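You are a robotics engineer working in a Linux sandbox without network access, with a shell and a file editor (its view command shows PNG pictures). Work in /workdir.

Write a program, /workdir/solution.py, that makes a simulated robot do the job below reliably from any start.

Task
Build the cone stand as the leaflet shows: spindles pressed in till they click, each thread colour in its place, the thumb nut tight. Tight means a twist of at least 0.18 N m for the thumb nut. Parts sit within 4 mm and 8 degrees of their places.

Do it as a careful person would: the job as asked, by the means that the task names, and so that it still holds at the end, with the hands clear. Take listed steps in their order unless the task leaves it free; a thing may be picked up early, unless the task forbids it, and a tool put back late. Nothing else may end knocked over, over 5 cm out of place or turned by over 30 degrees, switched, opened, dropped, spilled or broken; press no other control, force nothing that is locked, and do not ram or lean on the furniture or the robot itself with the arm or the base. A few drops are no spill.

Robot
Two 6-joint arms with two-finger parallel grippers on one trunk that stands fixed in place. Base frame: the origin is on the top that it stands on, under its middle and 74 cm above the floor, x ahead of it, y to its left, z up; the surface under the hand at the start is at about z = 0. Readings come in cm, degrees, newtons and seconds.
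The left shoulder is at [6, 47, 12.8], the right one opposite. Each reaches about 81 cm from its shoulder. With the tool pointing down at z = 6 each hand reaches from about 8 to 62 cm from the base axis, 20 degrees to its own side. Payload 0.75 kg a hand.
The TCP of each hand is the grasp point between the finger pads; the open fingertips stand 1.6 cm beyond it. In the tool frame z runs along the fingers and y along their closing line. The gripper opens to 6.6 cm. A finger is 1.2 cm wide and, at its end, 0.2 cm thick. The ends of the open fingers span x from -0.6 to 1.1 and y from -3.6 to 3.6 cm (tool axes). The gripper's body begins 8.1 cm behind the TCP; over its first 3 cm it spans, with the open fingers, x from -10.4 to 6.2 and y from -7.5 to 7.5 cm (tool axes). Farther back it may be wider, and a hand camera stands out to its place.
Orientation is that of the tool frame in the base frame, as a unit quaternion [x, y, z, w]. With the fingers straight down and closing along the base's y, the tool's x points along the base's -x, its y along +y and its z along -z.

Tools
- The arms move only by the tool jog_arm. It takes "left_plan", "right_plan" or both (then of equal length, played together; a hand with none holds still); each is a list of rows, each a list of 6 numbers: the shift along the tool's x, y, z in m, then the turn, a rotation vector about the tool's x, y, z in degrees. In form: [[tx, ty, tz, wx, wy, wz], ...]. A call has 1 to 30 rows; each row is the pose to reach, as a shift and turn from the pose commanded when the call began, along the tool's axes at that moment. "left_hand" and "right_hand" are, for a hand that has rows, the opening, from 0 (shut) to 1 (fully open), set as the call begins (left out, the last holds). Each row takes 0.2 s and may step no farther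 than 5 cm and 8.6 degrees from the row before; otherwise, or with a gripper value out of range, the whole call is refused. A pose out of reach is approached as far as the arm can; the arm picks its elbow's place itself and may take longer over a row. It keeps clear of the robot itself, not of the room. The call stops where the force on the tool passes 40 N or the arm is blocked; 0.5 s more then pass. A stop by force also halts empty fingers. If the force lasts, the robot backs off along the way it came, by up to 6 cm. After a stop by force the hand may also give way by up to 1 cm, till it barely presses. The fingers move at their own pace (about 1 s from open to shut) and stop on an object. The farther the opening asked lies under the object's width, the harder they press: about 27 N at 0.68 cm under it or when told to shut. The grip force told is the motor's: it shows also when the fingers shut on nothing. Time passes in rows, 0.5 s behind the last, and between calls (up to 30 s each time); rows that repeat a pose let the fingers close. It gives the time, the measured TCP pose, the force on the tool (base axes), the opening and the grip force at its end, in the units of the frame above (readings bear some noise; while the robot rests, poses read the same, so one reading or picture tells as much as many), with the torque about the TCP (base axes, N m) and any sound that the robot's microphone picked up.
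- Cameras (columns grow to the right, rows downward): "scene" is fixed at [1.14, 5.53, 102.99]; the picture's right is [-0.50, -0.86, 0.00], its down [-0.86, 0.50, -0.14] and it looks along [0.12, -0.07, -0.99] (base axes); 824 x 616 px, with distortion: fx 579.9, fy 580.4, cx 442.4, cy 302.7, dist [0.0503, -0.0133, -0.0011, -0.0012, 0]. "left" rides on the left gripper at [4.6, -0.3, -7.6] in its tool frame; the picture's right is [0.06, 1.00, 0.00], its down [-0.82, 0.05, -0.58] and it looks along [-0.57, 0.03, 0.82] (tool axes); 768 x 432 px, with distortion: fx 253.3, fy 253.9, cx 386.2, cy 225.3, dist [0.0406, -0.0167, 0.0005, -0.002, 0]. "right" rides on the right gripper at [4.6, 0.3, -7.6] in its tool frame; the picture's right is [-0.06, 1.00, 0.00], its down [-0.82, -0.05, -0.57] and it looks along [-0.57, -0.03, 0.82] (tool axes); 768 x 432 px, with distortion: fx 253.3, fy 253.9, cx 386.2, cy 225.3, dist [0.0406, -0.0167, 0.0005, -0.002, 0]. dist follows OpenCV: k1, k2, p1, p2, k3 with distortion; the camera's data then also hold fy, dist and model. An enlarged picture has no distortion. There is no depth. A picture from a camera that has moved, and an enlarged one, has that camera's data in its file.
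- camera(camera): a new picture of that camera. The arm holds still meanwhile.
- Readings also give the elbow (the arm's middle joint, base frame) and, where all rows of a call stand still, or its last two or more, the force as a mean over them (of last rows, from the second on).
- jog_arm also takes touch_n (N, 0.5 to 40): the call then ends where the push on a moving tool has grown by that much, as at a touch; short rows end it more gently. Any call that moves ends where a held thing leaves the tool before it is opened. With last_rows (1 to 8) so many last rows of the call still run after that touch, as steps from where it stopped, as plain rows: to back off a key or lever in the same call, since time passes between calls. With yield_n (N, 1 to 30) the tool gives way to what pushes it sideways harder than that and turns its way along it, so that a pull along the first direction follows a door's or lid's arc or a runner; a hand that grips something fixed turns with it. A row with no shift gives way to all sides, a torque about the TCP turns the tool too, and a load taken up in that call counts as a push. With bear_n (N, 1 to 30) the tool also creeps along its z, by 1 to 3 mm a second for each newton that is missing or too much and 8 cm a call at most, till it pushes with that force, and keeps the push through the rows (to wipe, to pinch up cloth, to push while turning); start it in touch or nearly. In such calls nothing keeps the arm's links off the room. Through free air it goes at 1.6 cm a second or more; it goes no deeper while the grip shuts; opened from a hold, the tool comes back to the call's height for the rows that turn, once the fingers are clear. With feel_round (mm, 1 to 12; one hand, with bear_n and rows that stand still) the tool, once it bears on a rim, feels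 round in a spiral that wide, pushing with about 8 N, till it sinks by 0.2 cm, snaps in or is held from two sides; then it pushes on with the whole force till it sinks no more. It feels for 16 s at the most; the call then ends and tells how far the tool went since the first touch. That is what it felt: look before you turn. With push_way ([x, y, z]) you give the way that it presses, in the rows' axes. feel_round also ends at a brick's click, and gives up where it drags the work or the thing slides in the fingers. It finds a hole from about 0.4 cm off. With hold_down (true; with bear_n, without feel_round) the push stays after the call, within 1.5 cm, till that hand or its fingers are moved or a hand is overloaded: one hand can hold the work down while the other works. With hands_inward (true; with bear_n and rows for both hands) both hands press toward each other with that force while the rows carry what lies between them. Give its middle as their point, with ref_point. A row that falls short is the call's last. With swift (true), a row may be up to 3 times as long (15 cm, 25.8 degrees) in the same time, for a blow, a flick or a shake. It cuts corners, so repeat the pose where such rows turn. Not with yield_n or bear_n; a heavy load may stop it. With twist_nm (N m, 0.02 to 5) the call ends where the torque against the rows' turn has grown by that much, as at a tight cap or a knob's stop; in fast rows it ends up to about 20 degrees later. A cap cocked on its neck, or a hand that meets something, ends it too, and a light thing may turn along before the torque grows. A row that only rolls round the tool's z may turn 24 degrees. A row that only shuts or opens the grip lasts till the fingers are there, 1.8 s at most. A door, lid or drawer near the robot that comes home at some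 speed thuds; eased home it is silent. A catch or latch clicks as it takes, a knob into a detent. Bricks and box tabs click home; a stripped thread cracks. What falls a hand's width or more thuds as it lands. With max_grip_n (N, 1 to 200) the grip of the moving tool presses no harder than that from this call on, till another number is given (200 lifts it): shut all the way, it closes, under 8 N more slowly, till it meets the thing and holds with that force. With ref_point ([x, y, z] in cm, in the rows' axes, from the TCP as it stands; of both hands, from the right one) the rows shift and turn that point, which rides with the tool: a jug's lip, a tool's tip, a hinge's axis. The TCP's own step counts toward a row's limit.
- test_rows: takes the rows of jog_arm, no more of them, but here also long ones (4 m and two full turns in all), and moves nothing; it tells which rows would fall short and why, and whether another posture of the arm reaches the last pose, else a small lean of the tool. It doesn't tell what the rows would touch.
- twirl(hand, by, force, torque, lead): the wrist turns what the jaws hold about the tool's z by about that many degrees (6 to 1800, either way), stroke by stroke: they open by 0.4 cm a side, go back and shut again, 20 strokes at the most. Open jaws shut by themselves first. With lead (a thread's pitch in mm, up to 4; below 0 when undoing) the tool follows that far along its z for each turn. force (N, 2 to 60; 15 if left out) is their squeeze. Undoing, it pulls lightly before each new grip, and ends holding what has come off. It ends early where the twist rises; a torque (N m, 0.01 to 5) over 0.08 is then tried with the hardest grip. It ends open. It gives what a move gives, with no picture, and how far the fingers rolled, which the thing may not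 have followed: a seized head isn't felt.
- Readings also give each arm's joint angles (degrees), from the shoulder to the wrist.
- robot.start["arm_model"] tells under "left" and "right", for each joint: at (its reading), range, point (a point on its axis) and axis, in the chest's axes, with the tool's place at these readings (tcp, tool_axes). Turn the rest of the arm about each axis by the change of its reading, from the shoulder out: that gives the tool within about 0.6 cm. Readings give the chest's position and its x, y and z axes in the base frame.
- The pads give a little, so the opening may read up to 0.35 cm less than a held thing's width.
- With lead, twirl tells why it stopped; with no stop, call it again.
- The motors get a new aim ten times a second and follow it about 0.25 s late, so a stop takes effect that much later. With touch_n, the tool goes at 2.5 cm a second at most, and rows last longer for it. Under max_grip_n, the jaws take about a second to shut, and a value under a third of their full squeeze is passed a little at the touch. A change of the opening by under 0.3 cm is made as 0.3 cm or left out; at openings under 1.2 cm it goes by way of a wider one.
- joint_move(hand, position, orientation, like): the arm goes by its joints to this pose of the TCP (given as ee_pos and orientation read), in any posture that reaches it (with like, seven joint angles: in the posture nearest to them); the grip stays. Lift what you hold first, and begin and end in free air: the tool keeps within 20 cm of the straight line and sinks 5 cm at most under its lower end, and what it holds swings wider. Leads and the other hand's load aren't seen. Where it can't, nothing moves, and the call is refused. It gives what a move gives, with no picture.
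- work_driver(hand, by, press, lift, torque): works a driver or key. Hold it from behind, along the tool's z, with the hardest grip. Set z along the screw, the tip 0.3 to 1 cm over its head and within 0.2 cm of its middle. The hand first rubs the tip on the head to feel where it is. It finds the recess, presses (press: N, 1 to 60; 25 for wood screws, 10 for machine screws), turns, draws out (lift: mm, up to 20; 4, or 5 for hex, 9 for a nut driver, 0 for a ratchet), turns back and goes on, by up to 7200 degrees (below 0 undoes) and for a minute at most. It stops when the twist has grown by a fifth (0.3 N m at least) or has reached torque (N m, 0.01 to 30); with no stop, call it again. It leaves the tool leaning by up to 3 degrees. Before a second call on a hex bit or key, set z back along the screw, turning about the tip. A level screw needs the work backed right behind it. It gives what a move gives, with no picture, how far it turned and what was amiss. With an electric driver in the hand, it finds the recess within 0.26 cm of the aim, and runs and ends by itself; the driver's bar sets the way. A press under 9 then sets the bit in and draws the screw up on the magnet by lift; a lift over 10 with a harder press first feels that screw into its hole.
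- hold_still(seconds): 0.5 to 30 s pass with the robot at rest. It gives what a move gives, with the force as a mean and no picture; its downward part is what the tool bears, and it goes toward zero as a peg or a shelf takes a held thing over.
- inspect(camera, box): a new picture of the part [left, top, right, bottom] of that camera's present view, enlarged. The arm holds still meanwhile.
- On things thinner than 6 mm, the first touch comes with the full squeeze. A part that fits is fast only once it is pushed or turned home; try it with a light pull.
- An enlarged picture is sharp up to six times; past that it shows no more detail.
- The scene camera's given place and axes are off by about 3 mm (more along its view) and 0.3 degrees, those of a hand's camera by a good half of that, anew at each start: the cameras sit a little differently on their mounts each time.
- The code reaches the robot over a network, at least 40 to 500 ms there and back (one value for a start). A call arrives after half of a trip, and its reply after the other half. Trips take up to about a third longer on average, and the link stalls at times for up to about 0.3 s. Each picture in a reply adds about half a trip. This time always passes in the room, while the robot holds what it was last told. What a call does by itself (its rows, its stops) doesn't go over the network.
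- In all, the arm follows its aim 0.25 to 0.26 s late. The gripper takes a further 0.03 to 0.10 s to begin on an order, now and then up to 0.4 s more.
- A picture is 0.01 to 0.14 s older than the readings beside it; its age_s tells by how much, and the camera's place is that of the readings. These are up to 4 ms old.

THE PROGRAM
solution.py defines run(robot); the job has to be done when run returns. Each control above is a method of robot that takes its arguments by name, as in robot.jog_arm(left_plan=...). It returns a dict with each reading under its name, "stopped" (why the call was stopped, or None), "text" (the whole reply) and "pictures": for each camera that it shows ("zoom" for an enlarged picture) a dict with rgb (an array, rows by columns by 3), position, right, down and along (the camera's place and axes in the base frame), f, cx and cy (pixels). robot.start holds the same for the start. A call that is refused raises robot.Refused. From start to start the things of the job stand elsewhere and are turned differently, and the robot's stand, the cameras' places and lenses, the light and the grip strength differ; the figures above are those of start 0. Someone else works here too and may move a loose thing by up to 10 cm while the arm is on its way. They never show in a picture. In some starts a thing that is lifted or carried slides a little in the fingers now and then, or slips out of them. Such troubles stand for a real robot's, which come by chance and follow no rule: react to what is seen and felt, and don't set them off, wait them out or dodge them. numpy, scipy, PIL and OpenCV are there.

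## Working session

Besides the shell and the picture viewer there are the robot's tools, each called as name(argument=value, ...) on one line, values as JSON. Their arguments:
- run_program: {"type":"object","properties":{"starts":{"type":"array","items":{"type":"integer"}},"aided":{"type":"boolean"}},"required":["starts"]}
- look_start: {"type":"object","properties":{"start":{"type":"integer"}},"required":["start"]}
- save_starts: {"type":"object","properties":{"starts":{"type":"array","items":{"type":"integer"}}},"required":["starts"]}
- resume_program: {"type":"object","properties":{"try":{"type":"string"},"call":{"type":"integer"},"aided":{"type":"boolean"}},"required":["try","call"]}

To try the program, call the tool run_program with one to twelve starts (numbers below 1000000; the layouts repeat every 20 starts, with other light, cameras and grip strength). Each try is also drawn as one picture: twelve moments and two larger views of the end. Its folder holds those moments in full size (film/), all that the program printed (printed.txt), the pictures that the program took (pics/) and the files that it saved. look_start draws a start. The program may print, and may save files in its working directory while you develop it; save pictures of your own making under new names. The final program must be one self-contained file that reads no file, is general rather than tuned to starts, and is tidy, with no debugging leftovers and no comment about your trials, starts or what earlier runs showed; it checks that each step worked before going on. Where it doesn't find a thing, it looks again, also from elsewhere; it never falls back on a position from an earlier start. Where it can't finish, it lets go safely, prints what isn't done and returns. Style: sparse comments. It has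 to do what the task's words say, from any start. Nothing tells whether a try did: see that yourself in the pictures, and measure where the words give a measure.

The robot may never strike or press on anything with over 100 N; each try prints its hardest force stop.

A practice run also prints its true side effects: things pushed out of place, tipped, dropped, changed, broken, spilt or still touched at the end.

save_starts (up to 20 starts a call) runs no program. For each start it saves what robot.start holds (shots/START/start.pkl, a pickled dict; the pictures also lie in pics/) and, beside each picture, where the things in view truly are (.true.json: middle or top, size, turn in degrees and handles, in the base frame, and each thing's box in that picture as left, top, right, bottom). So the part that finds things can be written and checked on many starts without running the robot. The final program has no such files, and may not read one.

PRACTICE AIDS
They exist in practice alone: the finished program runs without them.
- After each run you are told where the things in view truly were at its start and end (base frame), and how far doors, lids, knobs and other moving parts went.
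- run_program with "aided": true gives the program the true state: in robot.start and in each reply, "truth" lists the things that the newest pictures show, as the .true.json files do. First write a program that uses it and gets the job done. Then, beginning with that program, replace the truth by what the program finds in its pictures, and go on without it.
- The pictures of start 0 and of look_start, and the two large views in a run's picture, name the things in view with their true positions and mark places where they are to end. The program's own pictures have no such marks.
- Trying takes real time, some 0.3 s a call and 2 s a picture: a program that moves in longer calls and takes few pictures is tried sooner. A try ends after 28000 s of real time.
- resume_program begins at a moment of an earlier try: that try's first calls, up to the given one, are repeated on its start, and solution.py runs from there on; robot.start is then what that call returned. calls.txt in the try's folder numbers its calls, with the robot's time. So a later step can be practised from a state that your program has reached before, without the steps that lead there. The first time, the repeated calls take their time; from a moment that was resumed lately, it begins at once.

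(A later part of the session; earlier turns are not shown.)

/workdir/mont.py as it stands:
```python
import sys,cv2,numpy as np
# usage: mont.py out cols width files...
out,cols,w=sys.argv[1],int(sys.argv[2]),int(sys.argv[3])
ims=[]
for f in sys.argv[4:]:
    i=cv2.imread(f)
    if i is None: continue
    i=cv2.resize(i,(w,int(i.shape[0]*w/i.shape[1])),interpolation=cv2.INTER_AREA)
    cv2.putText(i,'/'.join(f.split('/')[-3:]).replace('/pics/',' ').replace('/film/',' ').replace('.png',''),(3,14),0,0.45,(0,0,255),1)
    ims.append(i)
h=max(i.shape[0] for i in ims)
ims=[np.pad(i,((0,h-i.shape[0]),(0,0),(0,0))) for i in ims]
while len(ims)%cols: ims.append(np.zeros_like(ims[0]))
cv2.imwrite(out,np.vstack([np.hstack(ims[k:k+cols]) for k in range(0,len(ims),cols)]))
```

```bash
cd /workdir; ls runs runs/003*; cat runs/003*/printed.txt | cut -c1-220
```

```text
runs:
002_start13
003_start0
003_start13
003_start5

runs/003_start0:
calls.txt
film
film.png
log.pkl
pics
printed.txt
solution.py

runs/003_start13:
calls.txt
film
film.png
log.pkl
pics
printed.txt
solution.py

runs/003_start5:
calls.txt
film
film.png
log.pkl
pics
printed.txt
solution.py
left [25.7, 6.4, 14] -60 0 [25.58, 6.93, 13.23] [64.0, 19.5, 0.0, 81.8, -0.1, 80.1, 4.2] [-1.7, 5.8, -1.5]
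left [25.7, 6.4, 14] 0 0 [25.59, 6.75, 13.19] [64.0, 19.9, 0.0, 81.3, 0.2, 80.2, 63.6] [-1.3, 4.8, -0.1]
left [25.7, 6.4, 14] 60 0 [25.63, 6.76, 13.17] [64.0, 20.0, 0.0, 81.2, 0.0, 80.2, 123.6] [-1.7, 4.2, -1.1]
left [25.7, 6.4, 14] -120 0 [25.75, 6.67, 13.18] [64.0, 20.0, 0.0, 81.2, -0.2, 80.0, -55.4] [-1.8, 1.9, -1.3]
left [25.7, 6.4, 22] -60 0 [25.72, 6.48, 20.3] [64.1, 20.0, 0.0, 67.5, -0.1, 94.8, 3.8] [-1.1, 1.3, -2.4]
left [25.7, 6.4, 14] -60 0 [25.76, 6.5, 13.49] [64.0, 20.0, 0.0, 80.6, -0.1, 80.2, 3.8] [-0.5, -1.2, 1.0]
left [25.7, 6.4, 14] -60 30 [25.84, 6.62, 12.78] [65.0, 4.1, 0.0, 109.4, -4.2, 38.6, 7.6] [2.7, -5.0, 0.6]
left [25.7, -1.6, 14] -65 30 [25.75, -0.91, 12.89] [68.4, 15.8, 0.0, 92.9, -2.9, 42.9, 5.5] [-1.8, 3.9, -1.0]
left [25.7, -7.6, 14] -70 30 [25.82, -7.02, 12.81] [69.9, 26.7, 0.0, 75.9, -0.2, 49.1, 0.6] [-2.1, 5.9, -0.8]
left [25.7, 6.4, 14] -60 30 [25.41, 6.35, 12.73] [65.6, 4.3, 0.0, 109.1, -3.9, 38.8, 7.1] [1.3, -5.1, -0.2]
left [20.7, 10.4, 20] -70 45 [20.94, 10.53, 19.14] [66.8, -16.2, 0.0, 124.8, 3.9, 28.3, -5.5] [2.4, -3.6, 0.9]
refused [17.7, 1.4, 16] -20 30 it found no way there; nothing moved
left [25.7, 6.4, 14] -60 -15 [25.27, 6.56, 13.17] [64.1, 31.0, 0.0, 65.0, 1.0, 100.3, 3.4] [-2.7, 6.0, -1.6]
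left [25.7, 6.4, 14] -60 0 [25.73, 6.48, 12.53] [64.1, 21.2, 0.0, 80.5, -0.1, 80.4, 4.0] [2.0, -6.1, 0.0]
[0.1 0.  0. ] [ 0.11  0.01 -0.02] 29.4 [2.9, -6.7, -0.6] [] 1.29
[0.1 0.  0. ] [ 0.06 -0.    0.04] 30.3 [3.6, -4.9, -0.1] [] 1.14
[0.1 0.  0. ] [ 0.13 -0.01 -0.04] 31.1 [2.8, -5.3, -0.8] [] 1.14
[-0.1  0.   0. ] [ 0.04 -0.    0.01] 32.0 [2.5, -3.0, -0.5] [] 1.05
[-0.1  0.   0. ] [ 0.02  0.   -0.01] 32.9 [0.6, -1.4, -0.6] [] 2.22
[-0.3  0.   0. ] [-0.16 -0.01 -0.27] 33.7 [-2.0, 3.6, -1.4] [] 1.15
[0.  0.1 0. ] [ 0.    0.   -0.08] 34.6 [-1.3, 3.3, -1.3] [] 1.08
[0.  0.1 0. ] [-0.01  0.   -0.01] 35.4 [-1.7, 3.1, -1.7] [] 1.08
[0.  0.1 0. ] [-0.01  0.   -0.01] 36.4 [-2.0, 2.3, -0.2] [] 1.19
[ 0.  -0.1  0. ] [-0.    0.01 -0.01] 37.2 [-2.6, 3.4, -1.9] [] 0.91
[ 0.  -0.1  0. ] [-0.01  0.   -0.02] 38.1 [-1.9, 3.3, -1.3] [] 2.21
[ 0.  -0.3  0. ] [-0.01 -0.01 -0.  ] 38.9 [-0.6, 1.0, -0.7] [] 0.94
[0.  0.  0.1] [-0.03 -0.02 -0.  ] 39.8 [-0.5, 1.2, -0.1] [] 1.05
[0.  0.  0.1] [-0.04 -0.   -0.  ] 40.7 [0.3, 0.7, 0.0] [] 0.98
[0.  0.  0.1] [-0.03  0.01 -0.  ] 41.6 [0.2, 1.9, 0.1] [] 1.17
[ 0.   0.  -0.1] [-0.01 -0.01 -0.  ] 42.4 [-0.2, 1.4, 0.8] [] 1.05
[ 0.   0.  -0.1] [ 0.06 -0.    0.  ] 43.3 [-1.3, 3.6, -1.7] [] 2.01
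[ 0.   0.  -0.3] [ 0.04 -0.01 -0.09] 44.1 [-0.2, 3.2, -1.3] [] 1.0
[ 0.   0.  -0.3] [-0.04 -0.02 -0.25] 45.0 [-1.8, 4.4, -1.8] [] 0.98
time: 45.0
left_ee_pos: [25.65, 6.53, 13.28]
left_orientation: [0.499, 0.866, 0.01, -0.012]
left_contact_force: [-1.8, 4.4, -1.8]
left_ft_torque: [-0.09, 0.02, -0.05]
left_finger_gap: 6.6
left_grasp_f dict_keys(['stopped', 'text', 'time', 'left_ee_pos', 'left_orientation', 'left_contact_force', 'left_ft_torque', 'left_finger_gap', 'left_grasp_force', 'left_joint angles', 'left_elbow', 'right_ee_pos', 'rig
right [25.7, -9.6, 14] -60 0 [25.51, -10.08, 13.25] [62.1, 14.2, 0.0, 89.7, 0.1, 77.5, 2.0] [-1.6, -4.4, -1.5]
right [25.7, -9.6, 14] 0 0 [25.67, -9.86, 13.23] [62.1, 14.5, 0.0, 89.3, 0.0, 77.3, 61.7] [0.4, 1.2, 1.3]
right [25.7, -9.6, 14] 60 0 [25.65, -9.83, 13.24] [62.1, 14.5, 0.0, 89.3, 0.1, 77.3, 121.6] [0.7, -0.3, 0.8]
right [25.7, -9.6, 14] -120 0 [25.7, -9.8, 13.24] [62.1, 14.5, 0.0, 89.2, -0.1, 77.2, -57.3] [0.2, 1.7, 0.4]
right [25.7, -9.6, 22] -60 0 [25.77, -9.68, 20.31] [62.1, 14.1, 0.0, 76.3, 0.0, 92.0, 1.9] [-0.6, -0.6, -2.0]
right [25.7, -9.6, 14] -60 0 [25.68, -9.68, 13.76] [62.2, 14.3, 0.0, 88.6, 0.0, 77.8, 2.1] [0.8, 0.1, 2.9]
right [25.7, -9.6, 14] -60 30 [25.7, -9.74, 12.85] [62.7, -0.9, 0.0, 115.4, -2.0, 37.7, 4.0] [2.0, 4.2, 0.5]
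right [25.7, -1.6, 14] -65 30 [25.65, -2.15, 13.01] [66.9, 10.7, 0.0, 100.0, -2.0, 41.0, 3.4] [-2.9, -3.6, -0.1]
right [25.7, 4.4, 14] -70 30 [25.72, 3.83, 12.88] [68.6, 20.6, 0.0, 85.5, 1.0, 45.3, -1.7] [-1.6, -4.9, -0.5]
right [25.7, -9.6, 14] -60 30 [25.47, -9.57, 12.9] [63.3, -1.1, 0.0, 115.6, -2.7, 37.2, 4.5] [2.2, 3.1, 1.1]
right [20.7, -13.6, 20] -70 45 [20.83, -13.69, 19.2] [63.6, -22.2, 0.0, 130.0, 9.0, 29.0, -12.2] [0.9, 2.6, 0.7]
refused [17.7, -4.6, 16] -20 30 it found no way there; nothing moved
right [25.7, -9.6, 14] -60 -15 [25.36, -9.76, 13.29] [62.3, 24.7, 0.0, 75.1, 0.5, 96.3, 1.7] [-2.5, -5.3, -2.2]
right [25.7, -9.6, 14] -60 0 [25.61, -9.63, 12.72] [62.2, 15.7, 0.0, 88.6, 0.2, 77.9, 2.0] [2.7, 4.5, -0.3]
[0.1 0.  0. ] [ 0.03 -0.01  0.03] 72.7 [3.2, 5.1, -0.1] [] 1.08
[0.1 0.  0. ] [ 0.13 -0.01 -0.03] 73.5 [2.8, 5.7, -0.4] [] 2.26
[0.1 0.  0. ] [ 0.15 -0.03 -0.03] 74.4 [2.4, 5.6, -0.5] [] 1.14
[-0.1  0.   0. ] [ 0.01 -0.    0.  ] 75.3 [0.5, 0.5, -0.6] [] 0.98
[-0.1  0.   0. ] [ 0.    0.   -0.01] 76.2 [0.4, 1.4, -1.8] [] 0.95
[-0.3  0.   0. ] [-0.15  0.02 -0.19] 77.0 [-0.8, -3.4, -1.0] [] 1.04
[0.  0.1 0. ] [-0.01 -0.   -0.01] 77.9 [-1.5, -3.1, -0.9] [] 0.97
[0.  0.1 0. ] [-0.06 -0.   -0.09] 78.8 [-1.5, -3.4, -1.4] [] 2.13
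[0.  0.1 0. ] [ 0.02  0.03 -0.01] 79.6 [-0.9, -2.8, -1.2] [] 1.3
[ 0.  -0.1  0. ] [-0.01  0.01 -0.02] 80.5 [-1.8, -2.4, -1.4] [] 1.0
[ 0.  -0.1  0. ] [-0.01  0.   -0.  ] 81.4 [-0.6, -1.8, -1.1] [] 0.96
[ 0.  -0.3  0. ] [-0.02 -0.05 -0.01] 82.2 [-0.6, -1.4, -0.3] [] 1.14
[0.  0.  0.1] [-0.03 -0.03 -0.  ] 83.1 [-1.6, -1.5, 0.5] [] 1.0
[0.  0.  0.1] [-0.05  0.02  0.04] 83.9 [-1.2, -0.8, -0.2] [] 1.97
[0.  0.  0.1] [-0.05 -0.01 -0.01] 84.8 [0.1, -0.4, 0.7] [] 1.12
[ 0.   0.  -0.1] [ 0.01 -0.    0.01] 85.7 [0.1, 0.2, 0.1] [] 1.28
[ 0.   0.  -0.1] [ 0.02 -0.    0.  ] 86.5 [-0.2, 0.1, -0.4] [] 1.02
[ 0.   0.  -0.3] [ 0.12 -0.02 -0.07] 87.4 [-2.3, -1.6, -1.1] [] 1.04
[ 0.   0.  -0.3] [ 0.08  0.   -0.13] 88.2 [-1.2, -2.1, -1.7] [] 0.97
time: 88.2
left_ee_pos: [30.02, 44.99, 27.57]
left_orientation: [0.002, 1.0, 0.003, -0.009]
left_contact_force: [0.9, -0.8, -0.2]
left_ft_torque: [-0.01, -0.03, -0.03]
left_finger_gap: 6.6
left_grasp_ dict_keys(['stopped', 'text', 'time', 'left_ee_pos', 'left_orientation', 'left_contact_force', 'left_ft_torque', 'left_finger_gap', 'left_grasp_force', 'left_joint angles', 'left_elbow', 'right_ee_pos', 'righ
left [26.2, 5.8, 14] -60 0 [25.99, 6.28, 13.12] [63.8, 21.3, 0.0, 79.2, 0.0, 81.2, 4.1] [-2.3, 5.0, 0.0]
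left [26.2, 5.8, 14] 0 0 [25.99, 6.14, 13.16] [63.9, 21.4, 0.0, 79.1, 0.2, 81.0, 63.3] [-2.5, 3.8, -0.3]
left [26.2, 5.8, 14] 60 0 [26.05, 6.04, 13.14] [63.8, 21.4, 0.0, 79.0, 0.2, 80.6, 123.2] [-1.1, 1.7, 0.8]
left [26.2, 5.8, 14] -120 0 [26.15, 6.1, 13.14] [63.9, 21.5, 0.0, 78.9, -0.1, 80.9, -55.8] [-1.9, 2.4, -0.6]
left [26.2, 5.8, 22] -60 0 [26.11, 5.9, 20.44] [63.9, 21.5, 0.0, 64.9, 0.1, 95.7, 3.4] [-1.5, 2.0, -2.4]
left [26.2, 5.8, 14] -60 0 [26.19, 5.83, 13.55] [63.9, 21.5, 0.0, 78.2, 0.1, 81.0, 3.4] [0.3, -0.7, 1.7]
left [26.2, 5.8, 14] -60 30 [26.31, 6.0, 12.71] [64.7, 5.5, 0.0, 107.5, -3.8, 39.3, 7.1] [2.9, -4.3, -0.2]
left [26.2, -2.2, 14] -65 30 [26.13, -1.54, 12.84] [68.2, 17.2, 0.0, 90.8, -2.7, 43.7, 5.2] [-2.4, 4.1, -1.2]
left [26.2, -8.2, 14] -70 30 [26.26, -7.59, 12.67] [69.7, 28.2, 0.0, 73.7, -0.1, 49.9, 0.3] [-2.1, 6.2, -0.9]
left [26.2, 5.8, 14] -60 30 [25.92, 5.75, 12.73] [65.3, 5.5, 0.0, 107.6, -3.9, 38.9, 6.9] [1.6, -4.4, 0.3]
left [21.2, 9.8, 20] -70 45 [21.47, 9.87, 19.1] [66.1, -14.7, 0.0, 123.7, 5.7, 27.8, -7.5] [2.6, -3.6, 0.6]
refused [18.2, 0.7999999999999998, 16] -20 30 it found no way there; nothing moved
left [26.2, 5.8, 14] -60 -15 [25.89, 6.02, 13.14] [63.7, 32.7, 0.0, 62.1, 1.0, 101.4, 2.9] [-3.5, 6.4, -1.5]
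left [26.2, 5.8, 14] -60 0 [26.29, 5.89, 12.55] [63.7, 22.7, 0.0, 78.1, 0.1, 81.2, 3.5] [4.0, -6.8, 0.6]
[0.1 0.  0. ] [ 0.12 -0.01  0.03] 31.0 [4.2, -6.1, 0.4] [] 1.44
[0.1 0.  0. ] [ 0.09  0.01 -0.04] 31.9 [3.3, -6.0, 0.4] [] 2.27
[0.1 0.  0. ] [0.1  0.02 0.04] 32.8 [2.9, -6.0, 0.0] [] 1.29
[-0.1  0.   0. ] [ 0.01 -0.    0.  ] 33.7 [1.5, -1.8, -0.7] [] 0.97
[-0.1  0.   0. ] [ 0.04 -0.   -0.02] 34.5 [0.1, 0.2, -1.0] [] 1.25
[-0.3  0.   0. ] [-0.15 -0.02 -0.22] 35.4 [-1.9, 4.9, -2.1] [] 1.2
[0.  0.1 0. ] [-0.02  0.01 -0.12] 36.4 [-1.9, 3.3, -2.3] [] 1.14
[0.  0.1 0. ] [ 0.01  0.   -0.02] 37.2 [-2.9, 4.6, -1.3] [] 2.11
[0.  0.1 0. ] [-0.04  0.   -0.01] 38.1 [-0.4, 0.5, 0.7] [] 1.18
[ 0.  -0.1  0. ] [ 0.01  0.   -0.01] 39.0 [-1.4, 2.1, -1.4] [] 0.91
[ 0.  -0.1  0. ] [ 0.   -0.   -0.01] 39.9 [-1.2, 2.0, -1.8] [] 0.89
[ 0.  -0.3  0. ] [-0.01 -0.05  0.01] 40.8 [-0.4, 2.7, -0.8] [] 1.04
[0.  0.  0.1] [ 0.   -0.13  0.  ] 41.7 [0.2, 1.1, -0.5] [] 1.07
[0.  0.  0.1] [-0.03 -0.01 -0.  ] 42.6 [-1.2, 1.8, -0.1] [] 2.06
[0.  0.  0.1] [-0.04 -0.02 -0.01] 43.5 [-0.5, 1.7, 0.1] [] 1.09
[ 0.   0.  -0.1] [ 0.    0.   -0.01] 44.4 [-0.2, 1.0, 0.7] [] 0.95
[ 0.   0.  -0.1] [-0.01 -0.   -0.  ] 45.3 [-1.2, 1.1, 0.7] [] 0.93
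[ 0.   0.  -0.3] [ 0.13 -0.01 -0.01] 46.2 [-2.0, 3.8, -0.5] [] 0.96
[ 0.   0.  -0.3] [ 0.03  0.02 -0.19] 47.1 [-1.2, 3.1, -1.8] [] 0.96
time: 47.1
left_ee_pos: [26.02, 5.99, 13.13]
left_orientation: [0.501, 0.865, 0.01, -0.015]
left_contact_force: [-1.2, 3.1, -1.8]
left_ft_torque: [-0.08, -0.06, 0.0]
left_finger_gap: 6.6
left_grasp_fo dict_keys(['stopped', 'text', 'time', 'left_ee_pos', 'left_orientation', 'left_contact_force', 'left_ft_torque', 'left_finger_gap', 'left_grasp_force', 'left_joint angles', 'left_elbow', 'right_ee_pos', 'ri
right [26.2, -10.2, 14] -60 0 [25.98, -10.73, 13.29] [61.2, 13.5, 0.0, 90.7, 0.0, 77.3, 1.0] [-2.5, -4.7, -1.5]
right [26.2, -10.2, 14] 0 0 [26.06, -10.54, 13.17] [61.2, 13.9, 0.0, 90.2, 0.0, 77.2, 60.7] [-1.9, -3.4, -1.1]
right [26.2, -10.2, 14] 60 0 [26.02, -10.48, 13.18] [61.2, 13.9, 0.0, 90.2, 0.2, 77.1, 120.5] [-2.3, -2.8, -0.8]
right [26.2, -10.2, 14] -120 0 [26.08, -10.54, 13.19] [61.2, 14.0, 0.0, 90.1, -0.1, 77.3, -58.2] [-1.3, -3.2, -1.0]
right [26.2, -10.2, 22] -60 0 [26.16, -10.29, 20.3] [61.2, 13.4, 0.0, 77.2, 0.0, 91.8, 1.1] [-1.2, -0.4, -2.5]
right [26.2, -10.2, 14] -60 0 [26.21, -10.26, 13.77] [61.2, 13.7, 0.0, 89.4, 0.0, 77.4, 1.2] [0.1, 0.0, 1.7]
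right [26.2, -10.2, 14] -60 30 [26.15, -10.26, 12.93] [61.7, -1.5, 0.0, 116.0, -1.3, 37.4, 2.4] [1.5, 4.4, 0.6]
right [26.2, -2.2, 14] -65 30 [26.06, -2.82, 12.98] [65.8, 9.9, 0.0, 101.1, -0.8, 40.7, 1.5] [-1.8, -4.1, -1.8]
right [26.2, 3.8, 14] -70 30 [26.14, 3.19, 12.85] [67.8, 20.0, 0.0, 86.6, 1.4, 45.1, -2.4] [-2.5, -5.6, -0.1]
right [26.2, -10.2, 14] -60 30 [26.0, -10.18, 12.94] [61.8, -1.6, 0.0, 116.1, -1.0, 37.2, 1.9] [1.4, 4.3, -0.1]
right [21.2, -14.2, 20] -70 45 [21.17, -14.14, 19.27] [62.3, -22.7, 0.0, 130.3, 10.8, 29.6, -15.2] [0.9, 4.2, 1.2]
refused [18.2, -5.2, 16] -20 30 it found no way there; nothing moved
right [26.2, -10.2, 14] -60 -15 [26.13, -10.55, 13.23] [60.9, 24.1, 0.0, 76.2, 0.5, 96.0, 0.7] [-3.1, -5.8, -1.7]
right [26.2, -10.2, 14] -60 0 [26.29, -10.28, 12.77] [61.1, 15.1, 0.0, 89.4, 0.0, 77.4, 1.1] [2.5, 5.5, -0.1]
[0.1 0.  0. ] [ 0.04  0.   -0.01] 75.8 [2.5, 5.2, 0.6] [] 1.06
[0.1 0.  0. ] [0.15 0.02 0.08] 76.8 [3.2, 5.4, 0.8] [] 2.23
[0.1 0.  0. ] [ 0.11 -0.02 -0.04] 77.6 [2.9, 5.9, 0.4] [] 1.11
[-0.1  0.   0. ] [ 0.01 -0.01  0.  ] 78.5 [2.7, 4.6, -0.7] [] 1.03
[-0.1  0.   0. ] [0. 0. 0.] 79.4 [0.6, 1.8, -1.6] [] 1.02
[-0.3  0.   0. ] [-0.04  0.01 -0.15] 80.3 [-1.0, -3.1, -0.6] [] 1.01
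[0.  0.1 0. ] [-0.04  0.   -0.05] 81.2 [-1.7, -2.6, -0.9] [] 1.09
[0.  0.1 0. ] [-0.01  0.08 -0.02] 82.1 [-0.5, -2.8, -1.7] [] 2.25
[0.  0.1 0. ] [-0.01  0.06 -0.01] 83.0 [-1.4, -4.4, -0.9] [] 1.21
[ 0.  -0.1  0. ] [-0.01  0.01 -0.02] 83.9 [-2.6, -4.1, -0.5] [] 1.19
[ 0.  -0.1  0. ] [0.05 0.01 0.  ] 84.8 [-2.5, -4.0, -2.0] [] 1.16
[ 0.  -0.3  0. ] [-0.02 -0.18 -0.02] 85.7 [-0.7, -1.9, 0.3] [] 1.19
[0.  0.  0.1] [-0.03 -0.01 -0.01] 86.6 [-1.3, -2.9, -0.8] [] 1.17
[0.  0.  0.1] [-0.07  0.02 -0.02] 87.5 [-0.3, -0.8, 0.0] [] 1.95
[0.  0.  0.1] [-0.05 -0.01  0.01] 88.4 [-0.1, -0.5, 0.1] [] 0.94
[ 0.   0.  -0.1] [-0.01 -0.   -0.  ] 89.3 [-1.3, -0.5, -0.5] [] 0.93
[ 0.   0.  -0.1] [ 0.07 -0.    0.  ] 90.2 [-1.2, -2.7, -1.5] [] 1.09
[ 0.   0.  -0.3] [ 0.09 -0.01 -0.06] 91.1 [-3.2, -3.7, -1.2] [] 1.05
[ 0.   0.  -0.3] [ 0.04 -0.02 -0.09] 92.0 [-2.1, -2.7, -0.8] [] 1.36
time: 92.0
left_ee_pos: [30.0, 44.98, 27.53]
left_orientation: [0.002, 1.0, 0.0, -0.008]
left_contact_force: [1.0, -0.2, 0.0]
left_ft_torque: [-0.02, -0.03, 0.0]
left_finger_gap: 6.6
left_grasp_force: dict_keys(['stopped', 'text', 'time', 'left_ee_pos', 'left_orientation', 'left_contact_force', 'left_ft_torque', 'left_finger_gap', 'left_grasp_force', 'left_joint angles', 'left_elbow', 'right_ee_pos',
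left [25.6, 8.3, 14] -60 0 [25.37, 8.82, 13.2] [63.0, 16.3, 0.0, 86.7, 0.1, 78.6, 3.3] [-3.2, 5.4, -0.9]
left [25.6, 8.3, 14] 0 0 [25.47, 8.74, 13.18] [63.0, 16.5, 0.0, 86.4, 0.0, 78.6, 62.6] [-2.2, 5.1, -0.8]
left [25.6, 8.3, 14] 60 0 [25.47, 8.7, 13.16] [63.0, 16.6, 0.0, 86.4, 0.0, 78.6, 122.5] [-0.7, 2.2, 0.1]
left [25.6, 8.3, 14] -120 0 [25.51, 8.58, 13.17] [63.1, 16.6, 0.0, 86.3, 0.0, 78.3, -56.3] [-0.6, 0.3, 0.1]
left [25.6, 8.3, 22] -60 0 [25.56, 8.42, 20.23] [63.1, 16.4, 0.0, 73.0, -0.1, 93.2, 2.6] [0.1, 1.1, -3.1]
left [25.6, 8.3, 14] -60 0 [25.68, 8.37, 13.71] [63.1, 16.5, 0.0, 85.3, -0.1, 78.9, 2.9] [0.4, -1.0, 1.3]
left [25.6, 8.3, 14] -60 30 [25.73, 8.47, 12.92] [63.8, 1.0, 0.0, 113.0, -3.3, 38.0, 6.0] [3.0, -5.0, 0.5]
left [25.6, 0.3, 14] -65 30 [25.58, 0.91, 12.93] [67.6, 12.7, 0.0, 97.4, -2.1, 41.6, 4.2] [-2.1, 4.7, -0.9]
left [25.6, -5.7, 14] -70 30 [25.63, -5.14, 12.76] [69.4, 23.1, 0.0, 81.8, 0.1, 46.7, -0.2] [-2.1, 5.7, -1.3]
left [25.6, 8.3, 14] -60 30 [25.35, 8.21, 12.87] [64.4, 1.0, 0.0, 113.0, -3.3, 37.8, 5.9] [1.1, -4.4, 0.2]
left [20.6, 12.3, 20] -70 45 [20.83, 12.37, 19.2] [65.4, -19.8, 0.0, 127.9, 5.5, 28.6, -7.9] [1.4, -3.6, 0.9]
refused [17.6, 3.3, 16] -20 30 it found no way there; nothing moved
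left [25.6, 8.3, 14] -60 -15 [25.18, 8.45, 13.22] [63.2, 26.9, 0.0, 71.6, 0.8, 97.5, 2.6] [-3.7, 6.4, -1.3]
left [25.6, 8.3, 14] -60 0 [25.48, 8.27, 12.76] [63.3, 17.7, 0.0, 85.5, 0.1, 78.8, 2.8] [3.0, -5.0, 0.4]
[0.1 0.  0. ] [0.1 0.  0.1] 29.8 [2.7, -5.1, 1.1] [] 1.3
[0.1 0.  0. ] [0.09 0.04 0.01] 30.7 [3.0, -5.9, 1.0] [] 0.91
[0.1 0.  0. ] [ 0.15  0.   -0.01] 31.6 [2.4, -5.9, 0.3] [] 1.23
[-0.1  0.   0. ] [0.01 0.   0.  ] 32.4 [1.7, -3.5, 0.0] [] 1.1
[-0.1  0.   0. ] [ 0.01  0.01 -0.01] 33.3 [0.4, -0.6, -0.8] [] 2.3
[-0.3  0.   0. ] [-0.02 -0.   -0.12] 34.1 [-0.9, 3.4, -1.4] [] 1.04
[0.  0.1 0. ] [-0.14 -0.01 -0.21] 35.0 [-1.8, 4.3, -1.6] [] 1.22
[0.  0.1 0. ] [-0.01  0.   -0.02] 35.9 [-1.2, 1.4, -1.2] [] 0.9
[0.  0.1 0. ] [ 0.01  0.1  -0.02] 36.8 [-2.7, 4.2, -1.3] [] 1.07
[ 0.  -0.1  0. ] [-0.01  0.   -0.  ] 37.6 [-1.9, 2.4, -0.3] [] 0.99
[ 0.  -0.1  0. ] [-0.01  0.   -0.01] 38.5 [-2.1, 3.7, -1.7] [] 2.08
[ 0.  -0.3  0. ] [-0.02 -0.01 -0.01] 39.4 [-0.4, 0.9, -0.6] [] 1.02
[0.  0.  0.1] [-0.01 -0.01 -0.  ] 40.2 [-0.8, 1.9, 0.4] [] 1.19
[0.  0.  0.1] [-0.03 -0.02 -0.  ] 41.1 [-0.5, 1.4, 0.9] [] 1.27
[0.  0.  0.1] [-0.09  0.01 -0.  ] 42.0 [0.4, 0.8, 1.2] [] 1.15
[ 0.   0.  -0.1] [-0.01 -0.01  0.01] 42.9 [-0.1, 1.4, -0.2] [] 0.83
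[ 0.   0.  -0.1] [0.04 0.   0.  ] 43.7 [-0.6, 1.9, -0.9] [] 2.17
[ 0.   0.  -0.3] [ 0.14 -0.   -0.06] 44.6 [-2.1, 4.4, -1.9] [] 0.96
[ 0.   0.  -0.3] [-0.02 -0.02 -0.17] 45.5 [-0.3, 3.4, -1.5] [] 1.32
time: 45.5
left_ee_pos: [25.48, 8.47, 13.28]
left_orientation: [0.5, 0.866, 0.009, -0.013]
left_contact_force: [-0.3, 3.4, -1.5]
left_ft_torque: [-0.05, -0.01, -0.02]
left_finger_gap: 6.6
left_grasp_f dict_keys(['stopped', 'text', 'time', 'left_ee_pos', 'left_orientation', 'left_contact_force', 'left_ft_torque', 'left_finger_gap', 'left_grasp_force', 'left_joint angles', 'left_elbow', 'right_ee_pos', 'rig
right [25.6, -7.7, 14] -60 0 [25.43, -8.21, 13.2] [63.4, 17.5, 0.0, 85.0, 0.0, 79.3, 3.2] [-2.2, -4.6, 0.0]
right [25.6, -7.7, 14] 0 0 [25.45, -8.1, 13.18] [63.4, 17.6, 0.0, 84.8, 0.1, 79.2, 62.9] [-2.3, -3.8, -0.1]
right [25.6, -7.7, 14] 60 0 [25.53, -7.94, 13.17] [63.4, 17.6, 0.0, 84.8, 0.1, 78.7, 123.0] [-0.2, -1.4, 0.0]
right [25.6, -7.7, 14] -120 0 [25.5, -8.09, 13.17] [63.4, 17.6, 0.0, 84.7, 0.0, 79.1, -56.0] [-1.8, -3.2, -0.8]
right [25.6, -7.7, 22] -60 0 [25.62, -7.77, 20.15] [63.4, 17.6, 0.0, 71.4, 0.0, 93.6, 3.1] [0.3, 0.9, -2.4]
right [25.6, -7.7, 14] -60 0 [25.6, -7.78, 13.58] [63.4, 17.5, 0.0, 84.1, 0.0, 79.1, 3.1] [1.2, 0.5, 2.5]
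right [25.6, -7.7, 14] -60 30 [25.69, -7.86, 12.81] [64.3, 1.9, 0.0, 112.0, -3.8, 38.1, 6.4] [2.5, 4.3, 0.1]
right [25.6, 0.3, 14] -65 30 [25.53, -0.31, 12.88] [67.9, 13.6, 0.0, 96.2, -2.4, 41.8, 4.6] [-1.9, -3.7, -1.0]
right [25.6, 6.3, 14] -70 30 [25.66, 5.71, 12.77] [69.5, 24.1, 0.0, 80.3, 0.1, 47.3, 0.2] [-1.7, -5.5, -0.7]
right [25.6, -7.7, 14] -60 30 [25.42, -7.68, 12.9] [64.8, 1.9, 0.0, 111.9, -3.7, 38.0, 6.4] [1.9, 3.9, -0.6]
right [20.6, -11.7, 20] -70 45 [20.74, -11.72, 19.17] [66.0, -18.7, 0.0, 127.1, 5.2, 28.2, -7.1] [1.6, 3.6, 1.0]
refused [17.6, -2.7, 16] -20 30 it found no way there; nothing moved
right [25.6, -7.7, 14] -60 -15 [25.26, -7.97, 13.2] [63.4, 28.0, 0.0, 69.9, 0.9, 98.2, 2.7] [-4.2, -5.7, -1.2]
right [25.6, -7.7, 14] -60 0 [25.74, -7.86, 12.65] [63.2, 18.7, 0.0, 84.2, 0.1, 79.1, 3.1] [2.7, 5.7, 0.3]
[0.1 0.  0. ] [ 0.02  0.01 -0.03] 73.5 [2.0, 4.2, -0.1] [] 1.0
[0.1 0.  0. ] [0.09 0.   0.06] 74.4 [3.4, 6.3, 0.5] [] 2.17
[0.1 0.  0. ] [ 0.02 -0.    0.01] 75.2 [2.5, 5.3, 0.2] [] 0.99
[-0.1  0.   0. ] [ 0.01  0.01 -0.01] 76.1 [2.4, 5.6, 0.8] [] 0.98
[-0.1  0.   0. ] [ 0.01 -0.    0.  ] 77.0 [2.2, 4.7, -0.9] [] 1.05
[-0.3  0.   0. ] [ 0.02  0.03 -0.13] 77.8 [-0.9, -3.4, -2.5] [] 1.07
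[0.  0.1 0. ] [-0.01  0.   -0.02] 78.7 [-0.3, -2.6, -1.7] [] 1.04
[0.  0.1 0. ] [ 0.    0.07 -0.01] 79.5 [-1.3, -2.5, -0.7] [] 2.2
[0.  0.1 0. ] [-0.02  0.11 -0.02] 80.4 [-1.0, -1.2, -1.2] [] 1.06
[ 0.  -0.1  0. ] [-0.01  0.   -0.01] 81.3 [-1.3, -1.7, -1.6] [] 1.14
[ 0.  -0.1  0. ] [-0.02  0.01 -0.02] 82.2 [-1.2, -2.1, -2.0] [] 1.22
[ 0.  -0.3  0. ] [-0.   -0.01 -0.02] 83.0 [-1.6, -2.2, -1.4] [] 1.23
[0.  0.  0.1] [-0.05 -0.02  0.01] 83.9 [-0.1, -0.9, -0.3] [] 1.15
[0.  0.  0.1] [-0.06 -0.   -0.  ] 84.8 [0.1, 0.0, -0.3] [] 1.94
[0.  0.  0.1] [-0.07  0.   -0.02] 85.6 [0.8, 1.4, 0.7] [] 1.04
[ 0.   0.  -0.1] [-0.01 -0.01  0.01] 86.5 [0.2, 2.9, -0.3] [] 1.04
[ 0.   0.  -0.1] [ 0.03 -0.01  0.  ] 87.4 [-0.5, -2.0, -0.7] [] 1.14
[ 0.   0.  -0.3] [ 0.19 -0.04 -0.04] 88.2 [-1.9, -2.5, -1.7] [] 1.09
[ 0.   0.  -0.3] [ 0.02 -0.03 -0.18] 89.1 [-0.7, -2.2, -2.6] [] 1.33
time: 89.1
left_ee_pos: [30.0, 44.99, 27.55]
left_orientation: [0.002, 1.0, 0.0, -0.008]
left_contact_force: [0.5, 0.1, 0.5]
left_ft_torque: [-0.01, -0.01, -0.04]
left_finger_gap: 6.6
left_grasp_force dict_keys(['stopped', 'text', 'time', 'left_ee_pos', 'left_orientation', 'left_contact_force', 'left_ft_torque', 'left_finger_gap', 'left_grasp_force', 'left_joint angles', 'left_elbow', 'right_ee_pos', 
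```

```bash
cd /workdir; P=runs/003_start0/pics; ls $P | grep png | tr '\n' ' '; python3 mont.py view/a.png 2 768 $P/005_left.png $P/007_left.png $P/017_left.png $P/021_left.png $P/025_left.png $P/052_right.png
```

```text
000_left.png 000_right.png 000_scene.png 003_scene.png 005_left.png 007_left.png 010_left.png 012_left.png 015_left.png 017_left.png 019_left.png 021_left.png 024_left.png 026_left.png 028_left.png 032_left.png 034_left.png 060_right.png 062_right.png 064_right.png 067_right.png 069_right.png 071_right.png 074_right.png 076_right.png 078_right.png 080_right.png 083_right.png 086_right.png 088_right.png [ WARN:0@0.094] global loadsave.cpp:275 findDecoder imread_('runs/003_start0/pics/025_left.png'): can't open/read file: check file path/integrity
[ WARN:0@0.094] global loadsave.cpp:275 findDecoder imread_('runs/003_start0/pics/052_right.png'): can't open/read file: check file path/integrity
```

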